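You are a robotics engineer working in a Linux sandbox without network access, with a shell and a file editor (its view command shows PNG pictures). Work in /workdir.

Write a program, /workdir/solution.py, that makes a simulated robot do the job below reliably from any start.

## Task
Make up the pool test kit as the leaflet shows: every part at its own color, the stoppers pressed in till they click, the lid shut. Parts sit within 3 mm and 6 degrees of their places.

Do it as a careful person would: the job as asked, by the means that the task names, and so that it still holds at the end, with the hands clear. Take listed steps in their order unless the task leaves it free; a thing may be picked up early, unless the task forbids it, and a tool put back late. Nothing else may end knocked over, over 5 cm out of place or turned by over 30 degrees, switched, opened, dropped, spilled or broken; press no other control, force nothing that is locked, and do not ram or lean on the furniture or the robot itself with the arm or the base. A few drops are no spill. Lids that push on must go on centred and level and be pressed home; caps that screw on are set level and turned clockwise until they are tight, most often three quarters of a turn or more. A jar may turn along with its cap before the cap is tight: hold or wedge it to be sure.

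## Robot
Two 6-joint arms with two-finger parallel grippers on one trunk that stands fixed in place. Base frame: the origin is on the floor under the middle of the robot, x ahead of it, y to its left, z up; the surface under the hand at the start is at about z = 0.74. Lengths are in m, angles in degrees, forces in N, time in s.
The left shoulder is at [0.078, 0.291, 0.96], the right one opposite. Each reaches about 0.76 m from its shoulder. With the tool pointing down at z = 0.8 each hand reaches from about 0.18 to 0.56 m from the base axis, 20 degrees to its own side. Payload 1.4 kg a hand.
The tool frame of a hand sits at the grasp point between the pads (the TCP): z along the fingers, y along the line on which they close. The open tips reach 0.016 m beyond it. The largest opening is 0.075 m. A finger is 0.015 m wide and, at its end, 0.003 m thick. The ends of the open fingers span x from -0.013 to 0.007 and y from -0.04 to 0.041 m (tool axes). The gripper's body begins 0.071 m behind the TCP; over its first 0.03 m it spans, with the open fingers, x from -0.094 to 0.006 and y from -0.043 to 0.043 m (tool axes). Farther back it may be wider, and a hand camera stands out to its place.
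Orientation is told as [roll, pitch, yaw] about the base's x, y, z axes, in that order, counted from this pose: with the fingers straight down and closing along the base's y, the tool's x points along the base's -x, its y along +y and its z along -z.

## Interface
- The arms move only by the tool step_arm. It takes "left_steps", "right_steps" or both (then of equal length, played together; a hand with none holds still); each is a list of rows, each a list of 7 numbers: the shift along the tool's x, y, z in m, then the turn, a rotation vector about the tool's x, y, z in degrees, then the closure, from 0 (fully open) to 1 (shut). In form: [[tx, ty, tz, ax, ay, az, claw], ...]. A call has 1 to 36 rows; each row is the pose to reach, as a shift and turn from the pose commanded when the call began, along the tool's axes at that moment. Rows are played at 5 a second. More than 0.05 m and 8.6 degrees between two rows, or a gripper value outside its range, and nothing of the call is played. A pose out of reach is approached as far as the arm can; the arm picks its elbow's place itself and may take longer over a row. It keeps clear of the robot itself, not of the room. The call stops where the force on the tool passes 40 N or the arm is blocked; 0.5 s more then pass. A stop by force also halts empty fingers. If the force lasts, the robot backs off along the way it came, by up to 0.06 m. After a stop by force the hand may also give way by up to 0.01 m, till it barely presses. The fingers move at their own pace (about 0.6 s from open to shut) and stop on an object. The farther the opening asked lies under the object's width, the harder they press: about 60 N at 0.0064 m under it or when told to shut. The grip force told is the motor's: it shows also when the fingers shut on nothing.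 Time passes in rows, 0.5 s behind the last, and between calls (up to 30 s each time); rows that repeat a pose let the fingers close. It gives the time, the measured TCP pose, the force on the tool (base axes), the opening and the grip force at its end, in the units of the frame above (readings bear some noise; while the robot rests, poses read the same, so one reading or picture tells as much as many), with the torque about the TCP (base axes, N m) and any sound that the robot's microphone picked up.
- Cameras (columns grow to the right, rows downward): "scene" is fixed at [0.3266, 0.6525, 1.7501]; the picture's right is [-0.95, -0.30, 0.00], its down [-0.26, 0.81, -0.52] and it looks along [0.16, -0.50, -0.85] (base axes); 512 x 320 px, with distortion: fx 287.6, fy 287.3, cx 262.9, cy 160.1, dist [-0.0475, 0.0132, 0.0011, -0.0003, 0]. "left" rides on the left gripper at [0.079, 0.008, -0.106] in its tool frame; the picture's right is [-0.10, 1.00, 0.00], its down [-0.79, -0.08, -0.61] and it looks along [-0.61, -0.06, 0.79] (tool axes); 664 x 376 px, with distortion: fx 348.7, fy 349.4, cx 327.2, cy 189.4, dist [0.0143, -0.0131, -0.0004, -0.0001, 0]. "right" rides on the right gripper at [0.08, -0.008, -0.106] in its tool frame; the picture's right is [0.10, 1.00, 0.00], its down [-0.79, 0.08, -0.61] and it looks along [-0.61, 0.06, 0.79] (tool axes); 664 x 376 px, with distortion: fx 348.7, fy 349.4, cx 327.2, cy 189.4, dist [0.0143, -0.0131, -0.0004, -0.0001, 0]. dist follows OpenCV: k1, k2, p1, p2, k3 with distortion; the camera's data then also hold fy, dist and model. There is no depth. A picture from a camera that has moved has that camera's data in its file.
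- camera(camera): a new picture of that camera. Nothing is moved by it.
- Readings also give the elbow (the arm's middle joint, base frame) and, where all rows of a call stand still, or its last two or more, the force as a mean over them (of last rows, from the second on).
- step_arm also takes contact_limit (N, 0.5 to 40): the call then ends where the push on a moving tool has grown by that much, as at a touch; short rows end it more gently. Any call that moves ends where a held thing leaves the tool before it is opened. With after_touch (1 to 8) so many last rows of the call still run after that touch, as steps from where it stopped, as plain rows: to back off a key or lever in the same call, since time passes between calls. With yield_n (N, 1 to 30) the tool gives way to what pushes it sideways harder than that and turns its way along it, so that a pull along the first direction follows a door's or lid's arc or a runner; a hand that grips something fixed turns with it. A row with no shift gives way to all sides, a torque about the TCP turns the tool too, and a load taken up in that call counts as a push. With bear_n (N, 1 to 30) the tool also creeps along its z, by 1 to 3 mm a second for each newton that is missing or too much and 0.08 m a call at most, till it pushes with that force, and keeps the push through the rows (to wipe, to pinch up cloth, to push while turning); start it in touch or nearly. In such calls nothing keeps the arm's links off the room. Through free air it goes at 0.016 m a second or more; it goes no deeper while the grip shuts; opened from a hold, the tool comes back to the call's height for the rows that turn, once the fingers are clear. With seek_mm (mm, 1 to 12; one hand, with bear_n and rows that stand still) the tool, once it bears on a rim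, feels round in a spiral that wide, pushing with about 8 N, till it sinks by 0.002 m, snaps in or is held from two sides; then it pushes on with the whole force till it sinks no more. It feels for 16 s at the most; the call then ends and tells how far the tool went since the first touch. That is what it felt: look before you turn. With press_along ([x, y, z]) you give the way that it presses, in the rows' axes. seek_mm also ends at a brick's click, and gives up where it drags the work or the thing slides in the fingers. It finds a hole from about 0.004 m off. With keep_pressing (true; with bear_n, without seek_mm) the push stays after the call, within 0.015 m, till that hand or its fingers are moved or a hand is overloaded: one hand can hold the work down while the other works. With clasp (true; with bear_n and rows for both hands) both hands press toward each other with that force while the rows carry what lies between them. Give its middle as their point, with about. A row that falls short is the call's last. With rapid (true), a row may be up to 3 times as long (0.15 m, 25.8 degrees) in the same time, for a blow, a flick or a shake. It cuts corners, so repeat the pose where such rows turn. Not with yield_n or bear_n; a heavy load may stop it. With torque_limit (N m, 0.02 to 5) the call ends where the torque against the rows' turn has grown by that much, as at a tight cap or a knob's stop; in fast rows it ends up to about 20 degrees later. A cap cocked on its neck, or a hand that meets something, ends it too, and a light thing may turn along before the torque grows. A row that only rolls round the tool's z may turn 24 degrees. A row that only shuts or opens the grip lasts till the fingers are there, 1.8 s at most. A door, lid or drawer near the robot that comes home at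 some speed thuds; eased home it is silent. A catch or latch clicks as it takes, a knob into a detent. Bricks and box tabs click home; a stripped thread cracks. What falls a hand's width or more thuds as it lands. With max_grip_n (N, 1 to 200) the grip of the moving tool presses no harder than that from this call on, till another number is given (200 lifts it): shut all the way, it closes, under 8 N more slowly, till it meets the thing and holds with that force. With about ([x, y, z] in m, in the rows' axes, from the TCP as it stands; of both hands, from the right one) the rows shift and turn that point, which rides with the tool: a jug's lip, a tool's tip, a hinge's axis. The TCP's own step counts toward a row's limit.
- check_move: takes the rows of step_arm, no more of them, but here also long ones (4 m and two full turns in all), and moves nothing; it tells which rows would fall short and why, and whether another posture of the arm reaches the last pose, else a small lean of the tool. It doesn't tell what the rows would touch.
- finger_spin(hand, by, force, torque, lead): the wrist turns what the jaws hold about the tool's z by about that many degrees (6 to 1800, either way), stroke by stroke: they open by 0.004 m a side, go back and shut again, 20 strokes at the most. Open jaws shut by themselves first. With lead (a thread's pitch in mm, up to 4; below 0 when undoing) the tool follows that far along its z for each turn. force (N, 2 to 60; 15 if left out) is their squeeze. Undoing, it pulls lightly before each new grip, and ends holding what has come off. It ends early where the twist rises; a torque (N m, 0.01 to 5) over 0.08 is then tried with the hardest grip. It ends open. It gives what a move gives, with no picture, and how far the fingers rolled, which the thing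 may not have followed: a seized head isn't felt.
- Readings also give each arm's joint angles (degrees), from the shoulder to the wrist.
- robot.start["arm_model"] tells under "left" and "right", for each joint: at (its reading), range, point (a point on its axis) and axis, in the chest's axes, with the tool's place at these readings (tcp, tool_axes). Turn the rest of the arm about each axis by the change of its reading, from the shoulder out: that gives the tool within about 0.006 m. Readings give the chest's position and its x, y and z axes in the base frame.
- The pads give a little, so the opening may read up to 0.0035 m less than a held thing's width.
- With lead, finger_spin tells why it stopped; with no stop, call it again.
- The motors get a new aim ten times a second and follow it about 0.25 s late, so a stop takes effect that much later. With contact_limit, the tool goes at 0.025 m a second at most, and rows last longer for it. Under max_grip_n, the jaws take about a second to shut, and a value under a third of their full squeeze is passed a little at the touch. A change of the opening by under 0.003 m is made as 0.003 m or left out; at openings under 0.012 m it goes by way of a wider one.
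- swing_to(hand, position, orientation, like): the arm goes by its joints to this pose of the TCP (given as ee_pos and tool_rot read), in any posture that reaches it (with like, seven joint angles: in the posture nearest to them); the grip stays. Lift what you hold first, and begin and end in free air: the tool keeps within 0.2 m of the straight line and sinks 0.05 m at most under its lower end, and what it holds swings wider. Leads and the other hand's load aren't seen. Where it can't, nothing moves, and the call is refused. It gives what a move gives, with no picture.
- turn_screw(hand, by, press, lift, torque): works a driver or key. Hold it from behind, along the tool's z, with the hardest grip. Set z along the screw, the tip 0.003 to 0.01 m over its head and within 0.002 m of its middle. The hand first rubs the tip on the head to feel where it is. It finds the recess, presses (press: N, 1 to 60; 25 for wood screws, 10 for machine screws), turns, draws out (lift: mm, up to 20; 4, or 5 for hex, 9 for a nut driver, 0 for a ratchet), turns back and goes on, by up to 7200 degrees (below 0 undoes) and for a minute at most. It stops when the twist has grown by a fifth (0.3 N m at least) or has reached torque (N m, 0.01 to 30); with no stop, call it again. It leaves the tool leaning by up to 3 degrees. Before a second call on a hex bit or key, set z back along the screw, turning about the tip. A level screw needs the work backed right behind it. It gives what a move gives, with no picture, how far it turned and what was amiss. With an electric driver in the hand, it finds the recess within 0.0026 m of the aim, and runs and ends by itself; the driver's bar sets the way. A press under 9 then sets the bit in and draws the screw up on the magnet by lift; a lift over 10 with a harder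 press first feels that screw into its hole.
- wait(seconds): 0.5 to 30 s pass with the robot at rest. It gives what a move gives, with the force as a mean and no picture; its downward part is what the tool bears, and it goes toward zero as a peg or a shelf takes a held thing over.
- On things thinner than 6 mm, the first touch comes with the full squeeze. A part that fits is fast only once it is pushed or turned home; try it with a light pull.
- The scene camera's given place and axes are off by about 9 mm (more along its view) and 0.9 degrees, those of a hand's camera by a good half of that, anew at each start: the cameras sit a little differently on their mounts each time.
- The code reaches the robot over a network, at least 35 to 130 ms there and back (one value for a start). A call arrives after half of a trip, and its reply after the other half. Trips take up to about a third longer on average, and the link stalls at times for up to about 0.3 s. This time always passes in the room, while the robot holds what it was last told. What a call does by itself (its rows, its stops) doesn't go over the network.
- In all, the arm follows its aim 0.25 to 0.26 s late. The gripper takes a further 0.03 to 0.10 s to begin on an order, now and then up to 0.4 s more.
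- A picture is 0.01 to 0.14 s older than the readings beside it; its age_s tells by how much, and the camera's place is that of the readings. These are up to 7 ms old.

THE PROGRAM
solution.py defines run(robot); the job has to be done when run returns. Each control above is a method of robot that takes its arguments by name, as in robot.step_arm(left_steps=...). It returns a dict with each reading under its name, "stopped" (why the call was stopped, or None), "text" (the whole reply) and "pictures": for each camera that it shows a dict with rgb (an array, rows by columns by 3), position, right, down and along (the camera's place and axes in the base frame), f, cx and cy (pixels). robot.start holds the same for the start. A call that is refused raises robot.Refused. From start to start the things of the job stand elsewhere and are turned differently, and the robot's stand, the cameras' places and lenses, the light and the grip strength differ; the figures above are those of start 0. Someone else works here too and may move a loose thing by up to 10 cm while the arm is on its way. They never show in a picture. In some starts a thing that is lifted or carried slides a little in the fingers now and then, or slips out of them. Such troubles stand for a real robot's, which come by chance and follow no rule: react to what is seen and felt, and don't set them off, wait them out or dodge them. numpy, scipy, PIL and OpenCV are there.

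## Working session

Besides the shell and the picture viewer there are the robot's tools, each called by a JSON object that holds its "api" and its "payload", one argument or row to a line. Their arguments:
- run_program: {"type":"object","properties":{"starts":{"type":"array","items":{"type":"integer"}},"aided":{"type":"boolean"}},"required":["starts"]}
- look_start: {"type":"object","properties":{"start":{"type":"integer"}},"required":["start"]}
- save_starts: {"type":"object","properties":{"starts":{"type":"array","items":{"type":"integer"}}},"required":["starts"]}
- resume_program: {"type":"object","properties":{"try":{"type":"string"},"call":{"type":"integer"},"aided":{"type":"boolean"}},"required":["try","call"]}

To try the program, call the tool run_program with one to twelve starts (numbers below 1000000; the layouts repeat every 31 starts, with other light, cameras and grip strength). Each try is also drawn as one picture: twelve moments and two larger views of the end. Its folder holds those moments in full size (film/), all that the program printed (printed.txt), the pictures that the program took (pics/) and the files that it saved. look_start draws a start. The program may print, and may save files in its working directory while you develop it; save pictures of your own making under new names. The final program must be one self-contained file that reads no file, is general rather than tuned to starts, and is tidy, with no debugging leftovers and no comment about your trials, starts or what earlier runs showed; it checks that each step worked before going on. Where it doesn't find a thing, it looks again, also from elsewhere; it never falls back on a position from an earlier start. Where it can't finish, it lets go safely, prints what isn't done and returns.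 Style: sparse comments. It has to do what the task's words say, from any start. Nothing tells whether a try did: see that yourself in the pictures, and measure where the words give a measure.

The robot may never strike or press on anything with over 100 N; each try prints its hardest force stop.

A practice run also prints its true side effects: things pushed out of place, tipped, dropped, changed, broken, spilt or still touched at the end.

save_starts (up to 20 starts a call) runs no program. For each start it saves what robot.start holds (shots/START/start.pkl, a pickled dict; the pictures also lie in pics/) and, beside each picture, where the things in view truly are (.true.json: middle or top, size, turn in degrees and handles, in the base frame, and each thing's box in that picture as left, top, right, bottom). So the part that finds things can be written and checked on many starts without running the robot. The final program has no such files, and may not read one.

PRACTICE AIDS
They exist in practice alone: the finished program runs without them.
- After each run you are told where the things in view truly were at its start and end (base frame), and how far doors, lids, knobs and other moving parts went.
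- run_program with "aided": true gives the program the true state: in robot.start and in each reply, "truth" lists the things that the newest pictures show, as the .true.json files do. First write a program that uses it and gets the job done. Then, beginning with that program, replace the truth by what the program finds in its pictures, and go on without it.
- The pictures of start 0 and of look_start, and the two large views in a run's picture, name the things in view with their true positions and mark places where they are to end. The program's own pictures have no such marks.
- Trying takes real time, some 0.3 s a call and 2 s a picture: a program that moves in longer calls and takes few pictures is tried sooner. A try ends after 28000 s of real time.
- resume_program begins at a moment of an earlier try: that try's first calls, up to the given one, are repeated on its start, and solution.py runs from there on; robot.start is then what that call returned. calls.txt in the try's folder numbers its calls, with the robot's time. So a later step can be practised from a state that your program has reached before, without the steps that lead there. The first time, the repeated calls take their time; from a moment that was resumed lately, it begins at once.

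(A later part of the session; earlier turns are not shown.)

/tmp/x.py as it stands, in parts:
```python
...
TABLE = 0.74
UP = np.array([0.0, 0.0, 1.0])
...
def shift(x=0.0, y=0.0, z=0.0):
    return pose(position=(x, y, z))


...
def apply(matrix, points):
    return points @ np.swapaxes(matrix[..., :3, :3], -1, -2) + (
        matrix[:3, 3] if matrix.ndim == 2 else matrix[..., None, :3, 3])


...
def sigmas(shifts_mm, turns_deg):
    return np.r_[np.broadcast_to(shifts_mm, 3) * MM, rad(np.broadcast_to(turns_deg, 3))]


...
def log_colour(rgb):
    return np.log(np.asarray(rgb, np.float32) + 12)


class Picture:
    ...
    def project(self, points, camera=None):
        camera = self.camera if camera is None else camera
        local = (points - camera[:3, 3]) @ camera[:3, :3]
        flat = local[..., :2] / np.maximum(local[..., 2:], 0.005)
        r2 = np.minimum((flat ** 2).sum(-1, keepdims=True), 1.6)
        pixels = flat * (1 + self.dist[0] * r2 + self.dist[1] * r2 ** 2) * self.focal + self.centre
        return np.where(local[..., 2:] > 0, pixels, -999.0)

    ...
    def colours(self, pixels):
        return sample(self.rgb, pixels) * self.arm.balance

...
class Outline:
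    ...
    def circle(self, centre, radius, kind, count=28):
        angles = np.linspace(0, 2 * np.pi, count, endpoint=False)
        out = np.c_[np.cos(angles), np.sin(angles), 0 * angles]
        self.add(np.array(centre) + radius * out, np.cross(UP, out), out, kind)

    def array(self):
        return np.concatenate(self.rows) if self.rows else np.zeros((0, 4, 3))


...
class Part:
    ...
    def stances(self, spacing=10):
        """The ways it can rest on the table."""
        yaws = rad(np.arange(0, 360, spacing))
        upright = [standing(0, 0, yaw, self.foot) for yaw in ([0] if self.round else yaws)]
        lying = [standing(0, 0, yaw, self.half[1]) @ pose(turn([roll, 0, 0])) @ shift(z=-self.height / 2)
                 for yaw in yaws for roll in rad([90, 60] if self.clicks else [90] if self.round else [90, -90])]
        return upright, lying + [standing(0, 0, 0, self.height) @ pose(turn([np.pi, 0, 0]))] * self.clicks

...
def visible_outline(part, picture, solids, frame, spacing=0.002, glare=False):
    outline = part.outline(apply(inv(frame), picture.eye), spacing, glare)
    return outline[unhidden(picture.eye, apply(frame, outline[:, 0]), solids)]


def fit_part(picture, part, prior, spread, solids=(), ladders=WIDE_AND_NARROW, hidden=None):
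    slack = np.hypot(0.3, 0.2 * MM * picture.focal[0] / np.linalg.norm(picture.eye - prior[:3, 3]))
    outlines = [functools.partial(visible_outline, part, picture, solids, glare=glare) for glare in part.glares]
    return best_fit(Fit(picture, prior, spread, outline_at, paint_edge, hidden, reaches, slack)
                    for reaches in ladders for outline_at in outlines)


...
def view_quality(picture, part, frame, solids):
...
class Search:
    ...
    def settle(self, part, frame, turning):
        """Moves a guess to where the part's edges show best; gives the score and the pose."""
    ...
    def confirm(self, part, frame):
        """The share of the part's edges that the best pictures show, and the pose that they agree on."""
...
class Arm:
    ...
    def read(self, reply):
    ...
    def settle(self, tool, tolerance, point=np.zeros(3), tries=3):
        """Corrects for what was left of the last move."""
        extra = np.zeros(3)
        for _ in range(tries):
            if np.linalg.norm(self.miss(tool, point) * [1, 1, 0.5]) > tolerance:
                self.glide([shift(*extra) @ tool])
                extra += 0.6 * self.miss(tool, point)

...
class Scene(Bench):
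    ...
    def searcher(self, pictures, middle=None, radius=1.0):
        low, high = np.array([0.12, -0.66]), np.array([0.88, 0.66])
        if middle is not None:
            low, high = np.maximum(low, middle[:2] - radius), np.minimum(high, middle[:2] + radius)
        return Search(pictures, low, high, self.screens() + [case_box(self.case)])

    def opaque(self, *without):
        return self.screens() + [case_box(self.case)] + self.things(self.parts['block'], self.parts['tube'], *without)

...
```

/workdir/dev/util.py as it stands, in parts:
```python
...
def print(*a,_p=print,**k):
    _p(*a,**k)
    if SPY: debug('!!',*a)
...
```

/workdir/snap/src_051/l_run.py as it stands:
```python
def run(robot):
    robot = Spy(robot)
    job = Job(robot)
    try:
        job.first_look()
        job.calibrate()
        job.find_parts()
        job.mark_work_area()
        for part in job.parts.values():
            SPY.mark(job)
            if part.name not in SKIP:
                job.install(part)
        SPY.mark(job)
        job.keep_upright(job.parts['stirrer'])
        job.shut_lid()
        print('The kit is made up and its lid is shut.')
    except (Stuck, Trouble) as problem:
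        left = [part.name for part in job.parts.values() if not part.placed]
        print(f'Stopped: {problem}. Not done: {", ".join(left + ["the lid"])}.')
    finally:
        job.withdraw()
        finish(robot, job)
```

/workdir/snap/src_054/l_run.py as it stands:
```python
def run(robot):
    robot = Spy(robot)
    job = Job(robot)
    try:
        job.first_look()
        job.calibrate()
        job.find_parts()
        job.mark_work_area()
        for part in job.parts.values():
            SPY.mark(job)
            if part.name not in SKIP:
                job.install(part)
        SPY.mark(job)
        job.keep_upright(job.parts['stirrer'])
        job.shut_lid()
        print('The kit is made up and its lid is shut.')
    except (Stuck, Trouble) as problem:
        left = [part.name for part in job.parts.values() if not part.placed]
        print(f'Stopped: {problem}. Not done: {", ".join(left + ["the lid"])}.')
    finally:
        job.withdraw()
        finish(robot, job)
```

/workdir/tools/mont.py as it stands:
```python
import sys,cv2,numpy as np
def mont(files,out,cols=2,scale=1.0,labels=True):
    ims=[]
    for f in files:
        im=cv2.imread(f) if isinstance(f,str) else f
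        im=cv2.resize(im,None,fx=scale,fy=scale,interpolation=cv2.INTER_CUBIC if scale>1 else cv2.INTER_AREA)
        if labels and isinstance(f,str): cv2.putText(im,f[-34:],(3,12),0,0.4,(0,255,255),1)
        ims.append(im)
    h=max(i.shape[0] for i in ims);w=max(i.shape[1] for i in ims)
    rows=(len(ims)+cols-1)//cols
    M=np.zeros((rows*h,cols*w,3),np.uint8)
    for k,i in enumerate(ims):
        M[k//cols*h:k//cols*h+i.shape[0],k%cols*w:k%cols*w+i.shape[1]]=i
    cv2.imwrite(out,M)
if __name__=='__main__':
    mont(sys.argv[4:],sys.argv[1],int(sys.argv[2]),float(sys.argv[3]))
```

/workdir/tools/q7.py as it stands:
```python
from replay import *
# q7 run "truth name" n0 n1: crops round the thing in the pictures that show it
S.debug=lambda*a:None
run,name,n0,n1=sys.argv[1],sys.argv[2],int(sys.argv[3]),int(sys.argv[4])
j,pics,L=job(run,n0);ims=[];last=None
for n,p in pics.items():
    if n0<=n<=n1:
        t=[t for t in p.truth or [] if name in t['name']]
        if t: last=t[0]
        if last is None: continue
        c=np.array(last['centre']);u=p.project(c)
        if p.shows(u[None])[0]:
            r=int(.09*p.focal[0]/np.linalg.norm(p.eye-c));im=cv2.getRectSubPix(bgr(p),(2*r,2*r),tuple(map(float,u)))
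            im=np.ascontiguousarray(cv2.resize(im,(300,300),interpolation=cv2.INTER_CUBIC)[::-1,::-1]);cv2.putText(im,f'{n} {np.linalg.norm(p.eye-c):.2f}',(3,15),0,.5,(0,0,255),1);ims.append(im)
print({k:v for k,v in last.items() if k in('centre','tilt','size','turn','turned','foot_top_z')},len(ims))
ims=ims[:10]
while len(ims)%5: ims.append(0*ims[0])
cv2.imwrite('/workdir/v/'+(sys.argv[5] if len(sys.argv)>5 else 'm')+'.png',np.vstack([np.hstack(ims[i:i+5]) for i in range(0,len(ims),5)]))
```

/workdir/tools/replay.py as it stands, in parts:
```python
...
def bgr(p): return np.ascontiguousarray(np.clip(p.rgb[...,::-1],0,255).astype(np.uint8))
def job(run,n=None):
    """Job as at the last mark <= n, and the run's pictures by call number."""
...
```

```bash
cd /workdir && cat src/k_job.py src/l_run.py
```

```text
# ---------------------------------------------------------------- the job

# Where to dab a part down, in mm along and across the fingers' plane, until it finds its way in.
DABS = [(0, 0), (0, 0), (-1.7, 0), (1.7, 0), (0, 1.5), (0, -1.5),
        (-2.5, 1.7), (2.5, -1.7), (2.5, 1.7), (-2.5, -1.7), (-4, 0), (4, 0)]
MOST_FAILURES = 5
# A hand that leans more than this hardly sees the seat, and shoves the case along when it presses.
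STEEP = rad(48)
BEHIND_LID = np.array([(x, y, 0.035) for x in np.linspace(0.15, 0.27, 5) for y in np.linspace(-0.16, 0.16, 9)])


def centred(part, grip, held):
    """The part's pose in the tool once the fingers have shut on it."""
    return step(six_of(unspun(part, held, inv(grip.tool)) @ grip.tool) * [1, 0, 1, 0, 1, 0]) @ inv(grip.tool)


def shifted(tool, shifts):
    return [shift(*offset) @ tool for offset in shifts]


def clicked(arm):
    return 'snap' in arm.sounds or 'click' in arm.sounds


class Job(Gauge):
    def __init__(self, robot):
        super().__init__(robot)
        self.grips = {part: grips_for(part, part.holds) for part in self.parts.values()}
        self.part, self.width, self.lid_way = None, None, []

    # ---- finding

    def find_parts(self):
        self.survey(SURVEYED, self.pictures)
        search = self.searcher(self.pictures[:])
        things = [self.parts.get(name, self.rack) for name in SEARCH_ORDER]
        for thing in things:
            self.pin_down(thing, self.candidates(search, thing))
        for thing in things:
            if thing.lost:
                self.find_again(thing)

    def find_again(self, part):
        thing = self.rack if part in self.rack.members else part
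        self.look_for(thing)
        for arm in self.arms:
            if thing.lost:
                self.look_behind_lid(arm, thing)
        if thing.lost:
            raise Stuck(f'the {thing.name} was not found')
        part.sought = True

    def look_behind_lid(self, arm, thing):
        """This hand looks at what the open lid hides, while the other holds it lowered."""
        points = apply(self.case, BEHIND_LID)
        with contextlib.suppress(Trouble):
            self.park(arm)
            self.lower_lid(self.other(arm), LID_ANGLES[:LOWERED_STEPS])
            pictures = self.survey(points, sharp=0.28, most=5)
            self.pin_down(thing, self.candidates(self.searcher(pictures, points.mean(0), 0.22), thing, True), pictures)
        self.recover()

    def find_case_again(self):
        arm, self.watcher = self.carrier or self.arms[0], None
        self.back_off(arm)
        self.park(self.other(arm))
        plate = apply(self.case, PLATE * UP)
        joints, cameras = self.views(arm, plate, 0.28, 0.42, 2000)
        merit = unit(cameras[:, :3, 3] - plate)[:, 2] * unhidden(cameras[:, :3, 3], plate, self.screens())
        for goal in [arm.joints, *joints[np.argsort(-merit)[:30:5]]]:
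            self.move(arm, goal)
            picture = self.look(arm)
            fit = find_case(picture) or self.find_filled_case(picture)
            if fit:
                self.set_case(fit.pose)
                return
        raise Stuck('the case was not found again')

    # ---- taking

    def back_off(self, arm):
        """Leaves by the way that the hand came."""
        way, arm.way_out = [tool for tool in arm.way_out if tool[2, 3] > arm.tool()[2, 3] + 0.004], []
        if way:
            arm.glide(way)

    def still_held(self):
        return self.carrier.gap > 0.0015 and -0.0055 < self.carrier.gap - self.width < 0.004

    def check_held(self):
        if not self.still_held():
            raise Trouble('the part is not in the fingers')

    def fetch(self, part):
        if lean_of(part.pose) > 0.5:
            self.grips[part] = grips_for(part, part.holds, fallen=True)
        grips = self.grips[part]
        options = self.pick_reaches(part, grips)
        choice, _, _ = self.first_hop(part, grips, costs_of(options))
        arm, grip, reach = self.arms[choice // len(grips)], grips[choice % len(grips)], options[choice]
        debug(part.name, arm.name, 'tilt', np.degrees(np.arccos(-grip.tool[2, 2])), grip.width, 'lid', reach.lid_lowered, 'open', reach.opening)
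        if reach.lid_lowered:
            self.park(arm)
            self.lower_lid(self.other(arm), LID_ANGLES[:LOWERED_STEPS])
        else:
            self.park(self.other(arm))
        arm.claw = 1 - reach.opening / WIDEST
        self.move(arm, arm.joints_for(shift(*reach.empty[-1]) @ reach.tool))
        tool = self.reach_for(arm, part, reach)
        self.held = centred(part, grip, inv(arm.tool()) @ tool @ inv(grip.tool))
        self.gripped = self.held, spread_at(FRESH, self.held)
        arm.set_gap(0, max_grip_n=part.squeeze)
        debug(' gap', arm.gap * 1e3, arm.force)
        self.carrier, self.width = arm, grip.width
        if not self.still_held():
            self.carrier = None
            arm.shunned.append(tool)
            arm.set_gap(reach.opening)
            raise Trouble('the fingers missed it')
        self.rack.members.pop(part, None)
        body, part.sunk = part.spheres(), False
        arm.load, arm.weight = np.c_[apply(self.held, body[:, :3]), body[:, 3]], part.weight
        arm.way_out = shifted(tool, reach.laden)
        self.back_off(arm)

    def tool_for(self, part, seen, reach):
        """The planned grip on the part as it is seen, unless that calls for a new plan."""
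        change = six_of(inv(part.pose) @ seen)
        if np.linalg.norm(change[:3]) > 0.014 or np.linalg.norm(change[3:]) > rad(12):
            self.note(part, seen)
            raise Trouble('it was not as it had been seen')
        return seen @ inv(part.pose) @ reach.tool

    def reach_for(self, arm, part, reach):
        """Brings the open fingers round the part by sight; gives the tool's pose for the grip."""
        screens = self.things(part, part.host) + wall_solids(self.case) + self.screens() + self.socket(part) * part.sunk
        sure, part.sought = part.sought or part.sunk, False
        seen, fit = self.sight(arm.look(), part, part.pose, screens)
        if fit.share + part.faint < 0.45 or fit.hits < 10:
            if not sure:
                part.lost = True
                raise Trouble('it was not where it had been')
            seen = part.pose
        tool = self.tool_for(part, seen, reach)
        part.lost, arm.way_out = True, shifted(tool, reach.empty)
        arm.glide(arm.way_out[-2::-1])
        arm.settle(tool, 0.002)
        seen, fit = self.sight_any_way_up(arm.look(), part, seen, screens)
        if fit.share < 0.15 and fit.tried > 12 and not sure:
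            raise Trouble('it was not between the fingers')
        if fit.share > 0.55 and fit.hits > 12:
            tool = self.tool_for(part, seen, reach)
            arm.settle(tool, 0.0025)
        if lean_of(seen) > 1 and part.half[1] < 0.008:
            arm.glide([shift(z=-0.004) @ tool], touching=True)
        return tool

    # ---- placing

    def let_go(self, part, reach):
        arm = self.carrier
        arm.ease()
        part.pose, part.lost = arm.tool() @ self.held, False
        self.carrier, arm.load, arm.weight = None, np.zeros((0, 4)), 0.0
        arm.way_out = shifted(arm.tool(), reach.empty)
        arm.set_gap(reach.opening)
        self.back_off(arm)

    def approach(self, arm, reach):
        self.park(self.other(arm))
        way = shifted(reach.tool, reach.laden)
        self.move(arm, arm.joints_for(way[-1]))
        arm.way_out = way

    def deliver(self, part, watched):
        arm = self.carrier
        picture = arm.look()
        self.check_held()
        watched |= self.measure_held(picture, part)
        if self.lid_holder:
            tool = arm.tool()
            self.move(arm, tucked(arm, rad(25) * arm.side, 0.34, max(tool[2, 3], 0.92), lean_of(-tool)))
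            self.raise_lid()
        grips = [Grip(inv(self.held), self.width), *self.grips[part]]
        entry = np.full(len(self.arms) * len(grips), np.inf)
        entry[self.arms.index(arm) * len(grips)] = 0
        _, reach, at_seat = self.first_hop(part, grips, entry)
        self.approach(arm, reach)
        if at_seat:
            self.insert(arm, part, reach, watched)
        else:
            self.set_down(arm, part, reach)

    def set_down(self, arm, part, reach):
        goal = reach.tool @ self.held
        arm.glide(arm.way_out[-2:0:-1] + [shift(z=0.012) @ reach.tool])
        self.measure_held(arm.look(), part)
        self.check_held()
        arm.glide([shift(z=z) @ goal @ inv(self.held) for z in (0.004, -0.007)], 0.005, touching=True)
        debug(' set', arm.miss(goal @ inv(self.held)) * 1e3)
        self.let_go(part, reach)
        part.pose = shift(*(part.pose - goal)[:2, 3]) @ goal

    def aim_at(self, arm, part, goal):
        """The tool's pose, by sight, that brings the held part to `goal`, a pose in its seat."""
        picture = arm.look()
        self.check_held()
        self.measure_held(picture, part)
        if not self.sight_case(picture, part.solids(picture.tool @ self.held) + self.things(part)):
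            self.find_case_again()
            raise Trouble('the case was not where it had been')
        if self.watcher:
            self.measure_from_side(part)
            self.measure_held(picture, part)
        tool = self.sight_seat(picture, part, picture.tool @ self.held) @ goal @ inv(self.held)
        debug(' rel', six_of(inv(tool @ self.held) @ picture.tool @ self.held) * 1e3)
        return tool

    def dab(self, arm, tool, rim):
        """Sets the part down lightly at and round its mouth; gives the tool's pose with which it went in, or None."""
        across = unit(tool[:3, 1] * [1, 1, 0])
        lag = np.zeros(3)
        for a, b in DABS:
            offset = (a * np.cross(UP, across) + b * across) * MM
            aim = shift(*offset + lag) @ tool
            arm.play(arm.joints_for(np.array([shift(z=rim + z * MM) @ aim for z in (5, 5, 2, -2, -6, -10, -10)])), True)
            landed = -arm.miss(tool, self.held[:3, 3])
            debug(' dab', (a, b), (landed - rim * UP) * 1e3, arm.force)
            self.check_held()
            if landed[2] < rim - min(0.005, 0.55 * rim):
                return aim
            lag += 0.25 * (offset - landed) * [1, 1, 0]
        return None

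    def press_till_click(self, arm, tool):
        """Pushes ever harder, but not on a stopper that rides on its rim, nor on one that gives way."""
        start = arm.tool()
        for depth in np.arange(0.02, 0.12, 0.008):
            riding = arm.force[2] > 11 and arm.miss(tool)[2] < -0.003
            if clicked(arm) or arm.force[2] > 28 or riding or np.linalg.norm(arm.miss(start)) > 0.008:
                break
            arm.send(in_steps([arm.aim, forward(arm.side, arm.joints_for(shift(z=-depth) @ tool))[0]], 0.008))
            debug(' press', depth, arm.miss(tool) * 1e3, arm.force, arm.sounds)

    def insert(self, arm, part, reach, watched):
        goal, rim = inv(self.seat_of(part)) @ reach.tool @ self.held, part.depth - reach.drop
        arm.glide([tool for tool in arm.way_out[-2::-1] if tool[2, 3] > reach.tool[2, 3] + rim + 0.02]
                  + [shift(z=rim + 0.02) @ reach.tool])
        arm.sounds, steep = '', lean_of(-reach.tool) > STEEP
        tools = shifted(reach.tool, [(0, 0, 0), reach.laden[-1], reach.empty[-1]])
        _, across, ahead = reach.tool[:3, :3].T
        for attempt in range(2):
            if (watched or attempt) and not self.watcher:
                if steep:
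                    self.post_watcher(arm, part, tools, [ahead * [1, 1, -1]])
                    self.aim_at(arm, part, goal)
                self.post_watcher(arm, part, tools, [across, -across])
            arm.glide([shift(z=rim + 0.006) @ self.aim_at(arm, part, goal)], 0.007)
            tool = self.dab(arm, self.aim_at(arm, part, goal), rim)
            if tool is not None:
                arm.glide([shift(z=-0.007 * (not reach.drop)) @ tool], 0.006, touching=True)
                debug(' down', arm.miss(tool) * 1e3, arm.force)
                if part.clicks and not steep:
                    self.watcher = None
                    self.park(self.other(arm))
                    self.press_till_click(arm, tool)
                if clicked(arm) or arm.miss(tool)[2] > (-0.002 if part.clicks else -0.007):
                    break
            arm.ease()
            arm.glide([shift(z=reach.tool[2, 3] + rim + 0.02 - arm.tool()[2, 3]) @ arm.tool()])
        else:
            arm.shunned.append(reach.tool)
            self.find_case_again()
            raise Trouble('it did not go in')
        self.check_held()
        self.let_go(part, reach)
        part.pose, part.sunk = self.seat_of(part), True
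        self.check_seated(arm, part)

    def check_seated(self, arm, part):
        for pressed in (False, True):
            if part.clicks and clicked(arm):
                break
            offset = None if part.clicks else self.seating(arm, part)
            if offset is None:
                self.find_case_again()
                offset = self.inspect(part)
            if offset is None:
                part.lost = True
                raise Trouble('it is not seen in its place')
            if part.askew(offset) or offset[2, 3] > 0.8 * part.depth + 0.002:
                part.pose = self.seat_of(part) @ offset
                raise Trouble('it sits askew')
            if pressed and part.clicks:
                part.pose = self.seat_of(part) @ offset
                raise Trouble('it did not click')
            if pressed or offset[2, 3] < 0.004 and not part.clicks:
                break
            arm = self.press_home(part, offset[2, 3])
        part.placed = True

    def press_home(self, part, height):
        """Presses with the shut fingertips on the top of a part that stands this much too high."""
        top = (0, 0, part.height + FINGER_TIP - PAD[2])
        grips = grips_for(part, [(yaw, top, 0.0, 0) for yaw in ((0,) if part.round else (0, 90, 180, 270))])
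        options = [(grip.cost + reach.cost, arm, reach) for arm in self.arms for grip, reach in zip(grips, reaches(
            arm, part, part.pose, grips, self.surroundings(arm, part), self.socket(part), part.depth, False))]
        cost, arm, reach = min(options, key=lambda option: option[0])
        if not np.isfinite(cost):
            raise Trouble('it cannot be pressed home')
        self.watcher = None
        self.park(self.other(arm))
        arm.claw = 1.0
        self.move(arm, arm.joints_for(shift(*reach.empty[-1]) @ reach.tool))
        tool = inv(self.case) @ reach.tool
        self.sight_case(arm.look(), self.things())
        tool = arm.case_seen[0] @ tool
        over = shift(z=height + 0.008) @ tool
        arm.way_out, arm.sounds = shifted(over, reach.empty), ''
        arm.glide([arm.way_out[-2], over])
        arm.settle(over, 0.0015)
        arm.glide([shift(z=-0.015) @ tool], 0.006, touching=True)
        if part.clicks:
            self.press_till_click(arm, shift(z=0.002) @ tool)
        arm.ease()
        self.back_off(arm)
        return arm

    def recover(self):
        """Brings the hands clear after a step has failed, and notes what has become of the part."""
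        arm, part = self.carrier, self.part
        if arm:
            arm.read(arm.robot.wait(seconds=1))
            if not self.still_held():
                part.pose = standing(*apply(arm.tool() @ self.held, part.height / 2 * UP)[:2])
                self.carrier, arm.load, arm.weight = None, np.zeros((0, 4)), 0.0
        for arm in self.arms:
            self.back_off(arm)
        if self.lid_holder and not self.carrier:
            self.park(self.other(self.lid_holder))
            self.raise_lid()

    def install(self, part):
        for arm in self.arms:
            arm.shunned = []
        self.part, failures, with_this_grip = part, 0, 0
        for _ in range(24):
            self.watcher = None
            try:
                if with_this_grip == 2:
                    with_this_grip = 0
                    self.put_down(part)
                    part.lost = True
                elif self.carrier:
                    self.deliver(part, part.snug or failures > 1)
                elif part.lost:
                    self.find_again(part)
                else:
                    self.fetch(part)
            except Trouble as trouble:
                print(f'{part.name}: {trouble}.')
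                failures += 1
                with contextlib.suppress(Trouble):
                    self.recover()
                with_this_grip += 1
            with_this_grip *= bool(self.carrier)
            if self.lid == 0:
                raise Stuck('the lid fell shut')
            if part.placed or failures > MOST_FAILURES:
                break
        if not part.placed:
            raise Stuck(f'the {part.name} could not be put in its place')

    def keep_upright(self, part):
        """Sets a part in anew if later work has made it lean."""
        offset = self.inspect(part)
        if offset is not None and part.askew(offset):
            print(f'{part.name}: it has come to lean.')
            part.pose, part.placed = self.seat_of(part) @ offset, False
            self.install(part)

    def put_down(self, part):
        """Stands or lays the held part on a free spot, or else lowers it onto one as it is."""
        arm, grips = self.carrier, [Grip(inv(self.held), self.width)]
        for lying in (False, True)[not part.stands:]:
            for frame in [frame for stance in part.stances(30)[lying] for frame in self.free_places(part, stance, 9)]:
                reach, = self.table_reaches(arm, part, frame, grips, self.surroundings(arm, part))
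                if np.isfinite(reach.cost):
                    with contextlib.suppress(Trouble):
                        self.approach(arm, reach)
                        return self.set_down(arm, part, reach)
        body = arm.spheres()
        for frame in self.free_places(part, pose((arm.tool() @ self.held)[:3, :3], 0.02 * UP), 9):
            tool = shift(z=0.15) @ frame @ inv(self.held)
            low = shift(z=TABLE + 0.002 - (apply(tool, body[:, :3])[:, 2] - body[:, 3]).min()) @ tool
            if np.isfinite(strain(arm.joints_for(np.array([tool, low])))).all():
                self.move(arm, arm.joints_for(tool))
                arm.glide([low], 0.01)
                return self.let_go(part, Reach(opening=self.width + 0.02, empty=[0.08 * UP]))

    def withdraw(self):
        """Lets go of whatever the hands still hold and takes them clear."""
        if self.carrier:
            with contextlib.suppress(Trouble):
                self.put_down(self.part)
        if self.lid_holder:
            with contextlib.suppress(Trouble):
                self.raise_lid()
        for action, arm in itertools.product((self.back_off, self.park), self.arms):
            with contextlib.suppress(Trouble):
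                action(arm)

    # ---- the lid

    def lower_lid(self, arm, angles):
        """Pinches the tab and leads the lid through these angles, as far as the arm can."""
        path, _ = self.way_for_lid(arm, angles)
        if len(path) <= LOWERED_STEPS / 2:
            raise Trouble('the tab is out of reach')
        arm.claw = 0.0
        way = [path[0] @ shift(z=-back) for back in (0, 0.03, 0.07)]
        self.move(arm, arm.joints_for(way[-1]))
        arm.way_out = way
        arm.glide(way[-2::-1])
        arm.settle(path[0], 0.002)
        arm.set_gap(0, max_grip_n=8)
        debug(' tab', arm.gap, len(path))
        if abs(arm.gap - TAB_WIDTH) > 0.006:
            arm.set_gap(WIDEST)
            self.back_off(arm)
            self.find_case_again()
            raise Trouble('the fingers missed the tab')
        self.lid_holder, self.lid_way, self.lid, arm.way_out = arm, path, angles[len(path) - 1], []
        arm.glide(path[1:-2] + in_steps(path[-3:], 0.0015), 0.012, touching=True)
        debug(' led', arm.gap, arm.miss(path[-1]) * 1e3, arm.force, extras(arm.reply))
        if np.linalg.norm(arm.miss(path[-1])) > 0.03 or abs(arm.gap - TAB_WIDTH) > 0.006:
            self.raise_lid()
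            if self.lid == LID_OPEN:
                self.find_case_again()
            raise Trouble('the lid did not follow the hand')

    def release_lid(self, angle, way_out):
        arm, self.lid_holder, self.lid = self.lid_holder, None, angle
        arm.ease()
        arm.set_gap(0.066)
        debug(' released', arm.sounds)
        with contextlib.suppress(Trouble):
            arm.glide([shift(*way_out) @ arm.tool()], 0.01)
        self.park(arm)

    def raise_lid(self):
        arm = self.lid_holder
        nearest = np.argmin([np.linalg.norm(arm.miss(tool)) for tool in self.lid_way])
        arm.glide(self.lid_way[nearest::-1], 0.012, touching=True)
        debug(' raised', arm.gap, arm.miss(self.lid_way[0]) * 1e3, arm.force, extras(arm.reply))
        slipped = abs(arm.gap - TAB_WIDTH) > 0.006
        self.release_lid(LID_OPEN, -0.03 * arm.tool()[:3, 2])
        if slipped and not self.tab_shows(LID_OPEN):
            self.lid = 0.0

    def shut_lid(self):
        for _ in range(4):
            ways = [(*self.way_for_lid(arm, LID_ANGLES), arm) for arm in self.arms]
            _, _, arm = min(ways, key=lambda way: way[1] - len(way[0]))
            try:
                self.park(self.other(arm))
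                arm.sounds = ''
                self.lower_lid(arm, LID_ANGLES)
                self.release_lid(0.0, 0.06 * UP)
            except Trouble as trouble:
                print(f'lid: {trouble}.')
                self.recover()
            if self.lid == 0 and (self.tab_shows(0.0) or not self.tab_shows(LID_OPEN) and self.tab_shows(0.0)):
                return
            self.lid = LID_OPEN
        raise Stuck('the lid is not seen shut')


def run(robot):
    robot = Spy(robot)  # dev
    job = Job(robot)
    try:
        job.first_look()
        job.calibrate()
        job.find_parts()
        job.mark_work_area()
        for part in job.parts.values():
            SPY.mark(job)  # dev
            if part.name in SKIP: continue  # dev
            job.install(part)
        SPY.mark(job)  # dev
        job.keep_upright(job.parts['stirrer'])
        job.shut_lid()
        print('The kit is made up and its lid is shut.')
    except Exception as problem:
        debug(traceback.format_exc())
        left = [part.name for part in job.parts.values() if not part.placed]
        print(f'Stopped: {problem}. Not done: {", ".join(left + ["shutting the lid"])}.')
    job.withdraw()
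    finish(robot, job)  # dev
```

```bash
cd /workdir && rm -f v/m.png && cd tools && python3 q7.py 065_start74 brown 222 260 && cat replay.py && cat ../src/b_vision.py
```

```text
{'centre': [0.677, -0.279, 0.758], 'size': [0.036, 0.036, 0.096], 'tilt': 90, 'foot_top_z': [0.732, 0.783]} 10
import sys,pickle,types,importlib
sys.path.insert(0,'/workdir');sys.path.insert(0,'/workdir/tools')
import solution as S
from solution import *
from mont import mont
def load(run):
    L=pickle.load(open(f'/workdir/runs/{run}/log.pkl','rb'))
    robot=types.SimpleNamespace(start=L['start'])
    b=Bench(robot)
    if L.get('errors'):
        for a,e in zip(b.arms,L['errors']): a.base,a.sag,a.zeros,a.lens=e[:4]
    b.case=L.get('case')
    for e in L['log']:
        a=b.arms[e['h']=='right'];a.read(e['r']);d=dict(e['pic']);d['rgb']=cv2.imdecode(d['rgb'],1)
        p=Picture(d,a);p.n=e['n'];b.pictures.append(p)
    if b.case is not None: b.balance_colours()
    return b,L
def bgr(p): return np.ascontiguousarray(np.clip(p.rgb[...,::-1],0,255).astype(np.uint8))
def job(run,n=None):
    """Job as at the last mark <= n, and the run's pictures by call number."""
    L=pickle.load(open(f'/workdir/runs/{run}/log.pkl','rb'))
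    j=Job(types.SimpleNamespace(start=L['start']));ms=sorted(L['marks'])
    restore(j,pickle.loads(L['marks'][max([m for m in ms if m<=(n or 0)] or ms[:1])]));pics={}
    for e in L['log']:
        a=j.arms[e['h']=='right'];a.read(e['r']);d=dict(e['pic']);d['rgb']=cv2.imdecode(d['rgb'],1)
        pics[e['n']]=Picture(d,a);pics[e['n']].truth=e.get('truth')
    return j,pics,L
# ---------------------------------------------------------------- pictures

def sample(image, pixels):
    flat = np.clip(np.nan_to_num(pixels.reshape(1, -1, 2)), -9, 9999).astype(np.float32)
    parts = [cv2.remap(image, flat[:, i:i + 30000], None, cv2.INTER_LINEAR, borderMode=cv2.BORDER_REPLICATE)[0]
             for i in range(0, flat.shape[1], 30000)]
    return np.concatenate(parts or [np.zeros(0, image.dtype)]).reshape(pixels.shape[:-1] + image.shape[2:])


def log_colour(rgb):
    return np.log(np.asarray(rgb, np.float32) + 12)


class Picture:
    """A hand camera's picture; `camera` is its best known pose in the world."""

    def __init__(self, data, arm):
        self.rgb = np.ascontiguousarray(data['rgb'], np.uint8)
        self.focal = np.array([data['f'], data.get('fy', data['f'])])
        self.centre = np.array([data['cx'], data['cy']])
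        self.dist = np.array(data.get('dist', np.zeros(5)), float)
        self.size = np.array(self.rgb.shape[1::-1])
        self.arm, self.joints, self.gap = arm, arm.joints, arm.gap
        self.locate()

    def locate(self):
        self.camera = self.arm.tool(self.joints) @ self.arm.lens
        self.hand = np.zeros(self.rgb.shape[:2], np.uint8)
        self.paint(self.hand, hand_pieces(self.gap), self.tool, 4)

    @property
    def tool(self):
        return self.camera @ inv(self.arm.lens)

    @property
    def eye(self):
        return self.camera[:3, 3]

    def project(self, points, camera=None):
        camera = self.camera if camera is None else camera
        local = (points - camera[:3, 3]) @ camera[:3, :3]
        flat = local[..., :2] / np.maximum(local[..., 2:], 0.005)
        r2 = np.minimum((flat ** 2).sum(-1, keepdims=True), 1.6)
        pixels = flat * (1 + self.dist[0] * r2 + self.dist[1] * r2 ** 2) * self.focal + self.centre
        return np.where(local[..., 2:] > 0, pixels, -999.0)

    def paint(self, mask, pieces, frame, grow):
        for piece in pieces:
            points = apply(frame, piece)
            points = points[(points - self.eye) @ self.camera[:3, 2] > 0.01]
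            if len(points) > 2:
                hull = cv2.convexHull(self.project(points).round().astype(np.int32))
                cv2.fillConvexPoly(mask, hull, 255)
                if grow:
                    cv2.polylines(mask, [hull], True, 255, 2 * grow)

    def colours(self, pixels):
        return sample(self.rgb, pixels) * self.arm.balance

    def shows(self, pixels, hidden=None):
        inside = ((pixels > 2) & (pixels < self.size - 3)).all(-1)
        return inside & (sample(self.hand if hidden is None else hidden, pixels) < 1)


class Outline:
    """Points on a thing's edges, each with the edge's direction, the way out across it, and its kind."""

    def __init__(self):
        self.rows = []

    def add(self, points, along, outward, kind):
        points = np.atleast_2d(points)
        columns = [np.broadcast_to(np.asarray(c, float), (len(points), 3)) for c in (points, along, outward, kind)]
        self.rows.append(np.stack(columns, 1))

    def line(self, start, end, outward, kind, spacing=0.004):
        start, end = np.array(start, float), np.array(end, float)
        count = max(2, int(np.linalg.norm(end - start) / spacing))
        self.add(start + (np.arange(count)[:, None] + 0.5) / count * (end - start), unit(end - start), outward, kind)

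    def circle(self, centre, radius, kind, count=28):
        angles = np.linspace(0, 2 * np.pi, count, endpoint=False)
        out = np.c_[np.cos(angles), np.sin(angles), 0 * angles]
        self.add(np.array(centre) + radius * out, np.cross(UP, out), out, kind)

    def array(self):
        return np.concatenate(self.rows) if self.rows else np.zeros((0, 4, 3))


def find_edges(picture, frame, outline, reach, hidden, judge):
    """Searches across each edge point; `judge` rates the colour steps met on the way."""
    points = apply(frame, outline[:, 0])
    pixels = picture.project(points)
    along = picture.project(points + 1e-4 * outline[:, 1] @ frame[:3, :3].T) - pixels
    out = picture.project(points + 1e-3 * outline[:, 2] @ frame[:3, :3].T) - pixels
    normals = unit(along[:, ::-1] * [-1, 1])
    breadth = (normals * out).sum(1)
    normals *= np.sign(breadth)[:, None]
    usable = picture.shows(pixels, hidden) & (abs(breadth) > 0.25)
    outline, pixels, normals = outline[usable], pixels[usable], normals[usable]
    if not usable.any():
        return outline, pixels, normals, 0
    offsets = np.arange(-reach - 3, reach + 3.01, 0.25)
    track = pixels[:, None] + normals[:, None] * offsets[:, None]
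    colours = picture.colours(track)
    centres = np.arange(12, len(offsets) - 12)
    rating = judge(log_colour(colours), centres, outline[:, 3])
    best = (rating * np.exp(-0.5 * (offsets[centres] / reach) ** 2)).argmax(1)
    rows = np.arange(len(best))[:, None]
    at = centres[best][:, None]
    window = at + np.arange(-5, 6)
    contrast = unit(colours[rows, at + 4] - colours[rows, at - 4])
    slope = ((colours[rows, window + 2] - colours[rows, window - 2]) * contrast).sum(2)
    slope = np.maximum(slope - 0.5 * slope.max(1, keepdims=True), 0) + 1e-6
    found = (slope * offsets[window]).sum(1) / slope.sum(1)
    good = rating[rows[:, 0], best] > 0.2
    return outline[good], (pixels + normals * found[:, None])[good], normals[good], usable.sum()


def known_step(logs, centres, steps):
    """Rates steps against the change of log colour that each edge should show."""
    axis = steps - 0.6 * steps.mean(1, keepdims=True)
    axis = axis / (axis * steps).sum(1, keepdims=True)
    level = (logs * axis[:, None]).sum(2)
    return np.minimum(level[:, centres + 3] - level[:, centres - 3], 1.5)


class Fit:
    """A thing's pose from its edges, held near a prior pose by `spread`.

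    Blur and shading make a thing look fatter or thinner, by about `slack` pixels.
    """

    def __init__(self, picture, prior, spread, outline_at, judge, hidden=None, reaches=(5, 3, 2, 1.5), slack=0.01):
        weight = np.eye(7) / slack ** 2
        weight[:6, :6] = inv(covariance(spread))
        self.pose, swell = prior, 0.0
        for reach in reaches:
            edges, pixels, normals, self.tried = find_edges(
                picture, self.pose, outline_at(self.pose), reach, hidden, judge)
            scale = max(0.45, reach / 3)

            def misses(frame):
                return ((picture.project(apply(frame, edges[:, 0])) - pixels) * normals).sum(1) + swell

            for _ in range(4):
                miss = misses(self.pose)
                slopes = np.stack([(misses(self.pose @ step(d)) - miss) / 1e-5 for d in np.eye(6) * 1e-5]
                                  + [np.ones(len(miss))], 1)
                trust = 1 / (1 + (miss / scale) ** 2) / (2 * scale) ** 2
                doubt = inv(slopes.T @ (slopes * trust[:, None]) + weight)
                change = doubt @ (slopes.T @ (trust * miss) + weight @ np.r_[six_of(inv(prior) @ self.pose), swell])
                self.pose, swell = self.pose @ step(-change[:6]), swell - change[6]
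        self.edges, self.pixels, self.miss, self.swell = edges, pixels, misses(self.pose), swell  # dev
        self.hits = int((abs(misses(self.pose)) < 0.9).sum())
        self.share = self.hits / max(self.tried, 1)
        self.score = self.hits * self.share
        self.covariance = doubt[:6, :6]
        self.information = inv(self.covariance) - weight[:6, :6] + np.eye(6)


def best_fit(fits):
    """The first fit that is plainly right, or else the best."""
    best = None
    for fit in fits:
        if best is None or fit.share > best.share:
            best = fit
        if best.share > 0.85:
            break
    return best


# How far to search for edges in each round of a fit, in pixels.
COARSE = (8, 4, 2, 1.5)
WIDE_AND_NARROW = (COARSE, (16, *COARSE), COARSE[1:])
```

View /workdir/v/m.png

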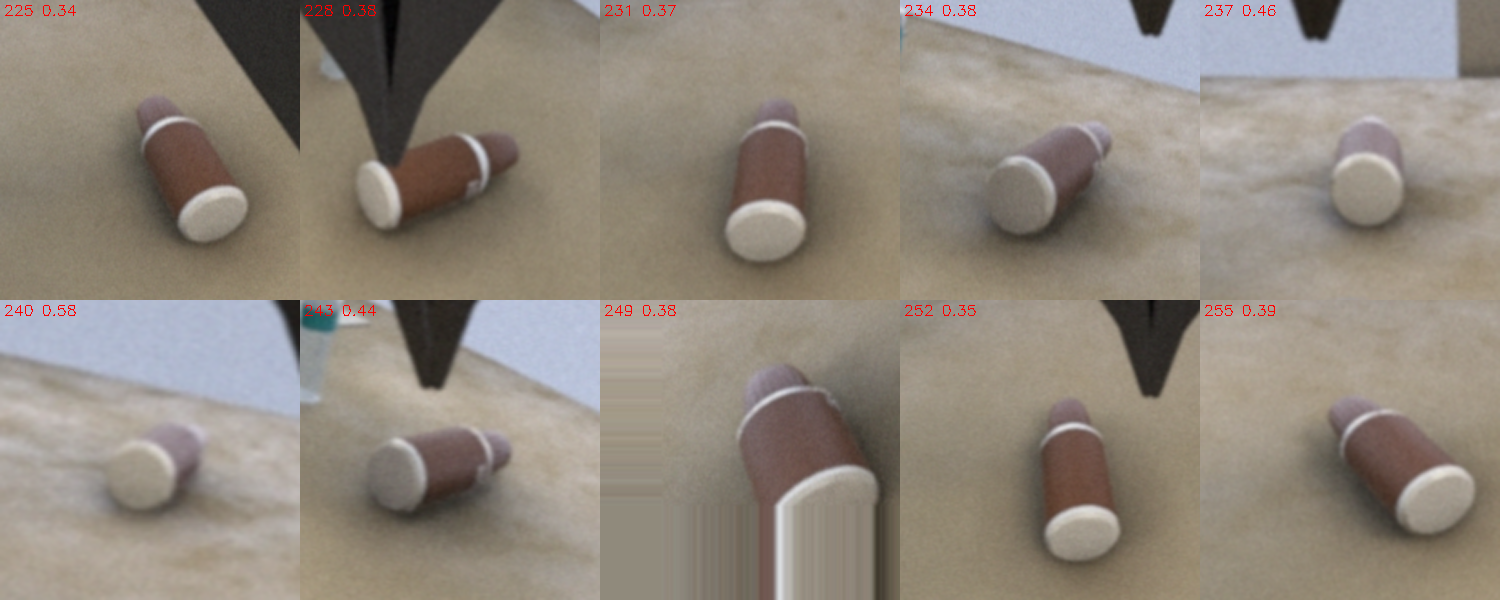

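```bash
cd /workdir/tools && cat > q8.py <<'E'
from replay import *
import time
S.debug=lambda*a:None
j,pics,L=job('065_start74',222);b=j.parts['brown'];b.lost=True
P=[p for n,p in pics.items() if 222<n<=237]
c=np.array([.677,-.279,.758]);s=j.searcher(P,np.array([.627,-.289,.8]),.22)
s.screens=j.opaque(b)
st=b.stances()[1];R=[]
t=time.time()
for x in st[::2]:
    g=shift(*c[:2],TABLE)@x
    R.append(s.settle(b,g,True))
print(time.time()-t)
R.sort(key=lambda r:-r[0])
for sc,f in R[:4]: print(round(sc,3),apply(f,.048*UP),f[:3,2].round(2),s.confirm(b,f)[0])
f=s.confirm(b,R[0][1])[1]
for p in P:
    ft=fit_part(p,b,f,sigmas(4,1.7),s.screens,[(10,5,2.5)])
    pts=apply(f,np.array([[0,0,.035],[0,0,.078]]))+[0,0,.012]
    lg=log_colour(p.colours(p.project(pts)));print(round(view_quality(p,b,f,s.screens),2),round(ft.share,2),ft.tried,np.c_[lg[:,0]-lg[:,1],lg[:,2]-lg[:,1],lg.max(1)].round(2).tolist())
E
python3 q8.py; ls ../runs | grep -E "049|053|048|05[0-9]" | tr '\n' ' '; cat ../dev/x16.py
```

```text
1.6561188697814941
0.105 [ 0.68 -0.29  0.76] [0.97 0.26 0.  ] 0.18541658683011675
0.094 [ 0.67 -0.28  0.76] [0.26 0.97 0.  ] 0.06258765752845855
0.093 [ 0.67 -0.29  0.76] [0.87 0.5  0.  ] 0.13118764265379115
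0.08 [ 0.67 -0.29  0.76] [ 0.82 -0.57  0.  ] 0.14088691184758778
0.84 0.18 96 [[0.30000001192092896, -0.17000000178813934, 5.050000190734863], [0.09000000357627869, -0.1899999976158142, 5.389999866485596]]
0.67 0.23 86 [[0.3199999928474426, -0.20999999344348907, 4.989999771118164], [0.09000000357627869, -0.1899999976158142, 5.309999942779541]]
0.68 0.23 87 [[0.27000001072883606, -0.11999999731779099, 5.050000190734863], [0.09000000357627869, -0.12999999523162842, 5.409999847412109]]
0.66 0.14 76 [[0.12999999523162842, -0.019999999552965164, 5.150000095367432], [0.07999999821186066, -0.11999999731779099, 5.510000228881836]]
0.46 0.0 61 [[0.10999999940395355, -0.0, 5.380000114440918], [0.07000000029802322, -0.05999999865889549, 5.570000171661377]]
048_start2 049_start2 050_start10 050_start4 050_start5 051_start15 051_start16 051_start17 051_start18 051_start19 052_start17 052_start19 053_start19 054_start32 054_start34 054_start37 054_start40 054_start44 054_start45 055_start17 056_start17 057_start37 058_start38 058_start48 058_start50 059_start20 059_start21 059_start22 059_start23 059_start24 RUN,MARK=open('/workdir/dev/which.txt').read().split()[:2]
NAMES=[n.replace('_',' ') for n in open('/workdir/dev/which.txt').read().split()[2:]]
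def topple(j,part,rng):
    j.part=part
    for _ in range(4):
        try:
            if part.lost: j.find_again(part)
            j.fetch(part);j.check_held();break
        except Trouble as t: print(t);j.recover();part.lost=True
    arm=j.carrier;spots=[standing(*f[:2,3]) for f in j.free_places(part,np.eye(4),9)]+[standing(*part.pose[:2,3])]*(3*part.stands)
    for _ in range(2000):
        spot=spots[rng.integers(len(spots))];a=rng.uniform(0,6.28)
        lean=rad(50 if 'stopper' in part.name else 30)
        f=spot@shift(z=.004+part.half[0]*np.sin(lean))@pose(turn([lean*np.cos(a),lean*np.sin(a),0]))@standing(0,0,rng.uniform(0,6.28),0)
        tool=f@inv(j.held);q=arm.joints_for(np.array([tool,shift(z=.11)@tool]))
        body=np.array([spot[:3,3]+[d*np.sin(a),-d*np.cos(a),.012] for d in np.linspace(0,part.height+.01,6)])
        if clearance(body[None],.012,j.things(part)+[case_box(j.case)])[0]>.02 and abs(body[:,1]).max()<.45 and body[:,0].min()>.22 and abs(tool[2,1])<.2 and strain(q).max()<1 and room_for(arm,q,.06,j.things(part)+[table_solid(),case_box(j.case)]).min()>.003: break
    else: raise Stuck('no topple')
    j.move(arm,q[1]);arm.glide([tool]);arm.set_gap(.06)
    j.carrier,arm.load,arm.weight=None,np.zeros((0,4)),0.
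    arm.glide([shift(z=.1)@tool]);part.pose,part.lost=spot,True
    arm.look();debug('TOPPLED',part.name,true_of(part))
def run(robot):
    spy,j=resumed(robot,RUN,int(MARK));rng=np.random.default_rng(int(time.time()))
    try:
        for name in NAMES:
            part=j.parts[name.lstrip('+')]
            try:
                if name[0]!='+': topple(j,part,rng)
                j.install(part);debug('INSTALLED',name,true_of(part))
            except (Stuck,Trouble) as e: print('FAILED',name,e);j.withdraw()
    finally: j.withdraw();finish(spy,j)
```

```bash
cd /workdir/tools && cat > q8.py <<'E'
from replay import *
import time
S.debug=lambda*a:None
j,pics,L=job('065_start74',222);b=j.parts['brown'];b.lost=True
P=[p for n,p in pics.items() if 222<n<=237]
c=np.array([.677,-.279,.758]);s=j.searcher(P,np.array([.627,-.289,.8]),.22)
s.screens=j.opaque(b)
st=b.stances()[1];R=[]
for x in st[:4]+st[-3:]:
  for dx in np.arange(-.036,.037,.012):
    for dy in np.arange(-.036,.037,.012):
      g=shift(c[0]+dx,c[1]+dy,TABLE)@x
      R.append(s.settle(b,g,False))
R.sort(key=lambda r:-r[0])
print([x[:3,2].round(2).tolist() for x in st[:4]])
for sc,f in R[:4]: print(round(sc,3),(apply(f,.048*UP)*1e3).round(),f[:3,2].round(2),s.confirm(b,f)[0])
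E
python3 - <<'E'
import re
s=open('/workdir/tools/q8.py').read().replace('st[:4]+st[-3:]','st[7:13]')
s+='''
f=s.confirm(b,R[0][1])[1];ims=[]
for p in P:
    ft=fit_part(p,b,f,sigmas(4,1.7),s.screens,[(10,5,2.5)])
    pts=apply(f,np.array([[0,0,.035],[0,0,.078]]))+[0,0,.012]
    lg=log_colour(p.colours(p.project(pts)));print(round(view_quality(p,b,f,s.screens),2),round(ft.share,2),ft.tried,' '.join('%.2f'%v for v in np.c_[lg[:,0]-lg[:,1],lg[:,2]-lg[:,1],lg.max(1)].ravel()))
    u=p.project(apply(f,.048*UP));im=cv2.resize(cv2.getRectSubPix(bgr(p),(120,120),tuple(map(float,u))),None,fx=3,fy=3,interpolation=cv2.INTER_CUBIC)
    for q in p.project(apply(f,visible_outline(b,p,s.screens,f)[:,0])): cv2.circle(im,tuple(((q-u+60)*3).astype(int)),1,(0,255,0),-1)
    for q in ft.pixels: cv2.circle(im,tuple(((q-u+60)*3).astype(int)),1,(0,0,255),-1)
    ims.append(im[::-1,::-1])
cv2.imwrite('/workdir/v/m.png',np.hstack(ims))
'''
open('/workdir/tools/q8.py','w').write(s)
E
rm -f ../v/m.png; python3 q8.py
```

```text
[[0.0, -1.0, 0.0], [0.17, -0.98, 0.0], [0.34, -0.94, 0.0], [0.5, -0.87, 0.0]]
0.201 [ 664. -294.  758.] [ 1. -0.  0.] 0.5721859915933144
0.199 [ 662. -294.  758.] [ 1. -0.  0.] 0.5675766079012133
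0.195 [ 662. -294.  758.] [ 1. -0.  0.] 0.5675766079012133
0.195 [ 662. -294.  758.] [ 1. -0.  0.] 0.5675766079012133
0.9 0.75 91 0.33 -0.22 5.02 0.18 -0.05 5.17
0.7 0.75 81 0.36 -0.24 5.02 0.26 -0.12 5.01
0.73 0.67 90 0.27 -0.15 5.06 0.17 -0.00 5.19
0.71 0.21 90 0.18 -0.03 5.16 0.06 0.01 5.59
0.49 0.0 61 0.12 0.00 5.39 0.07 0.01 5.63
```

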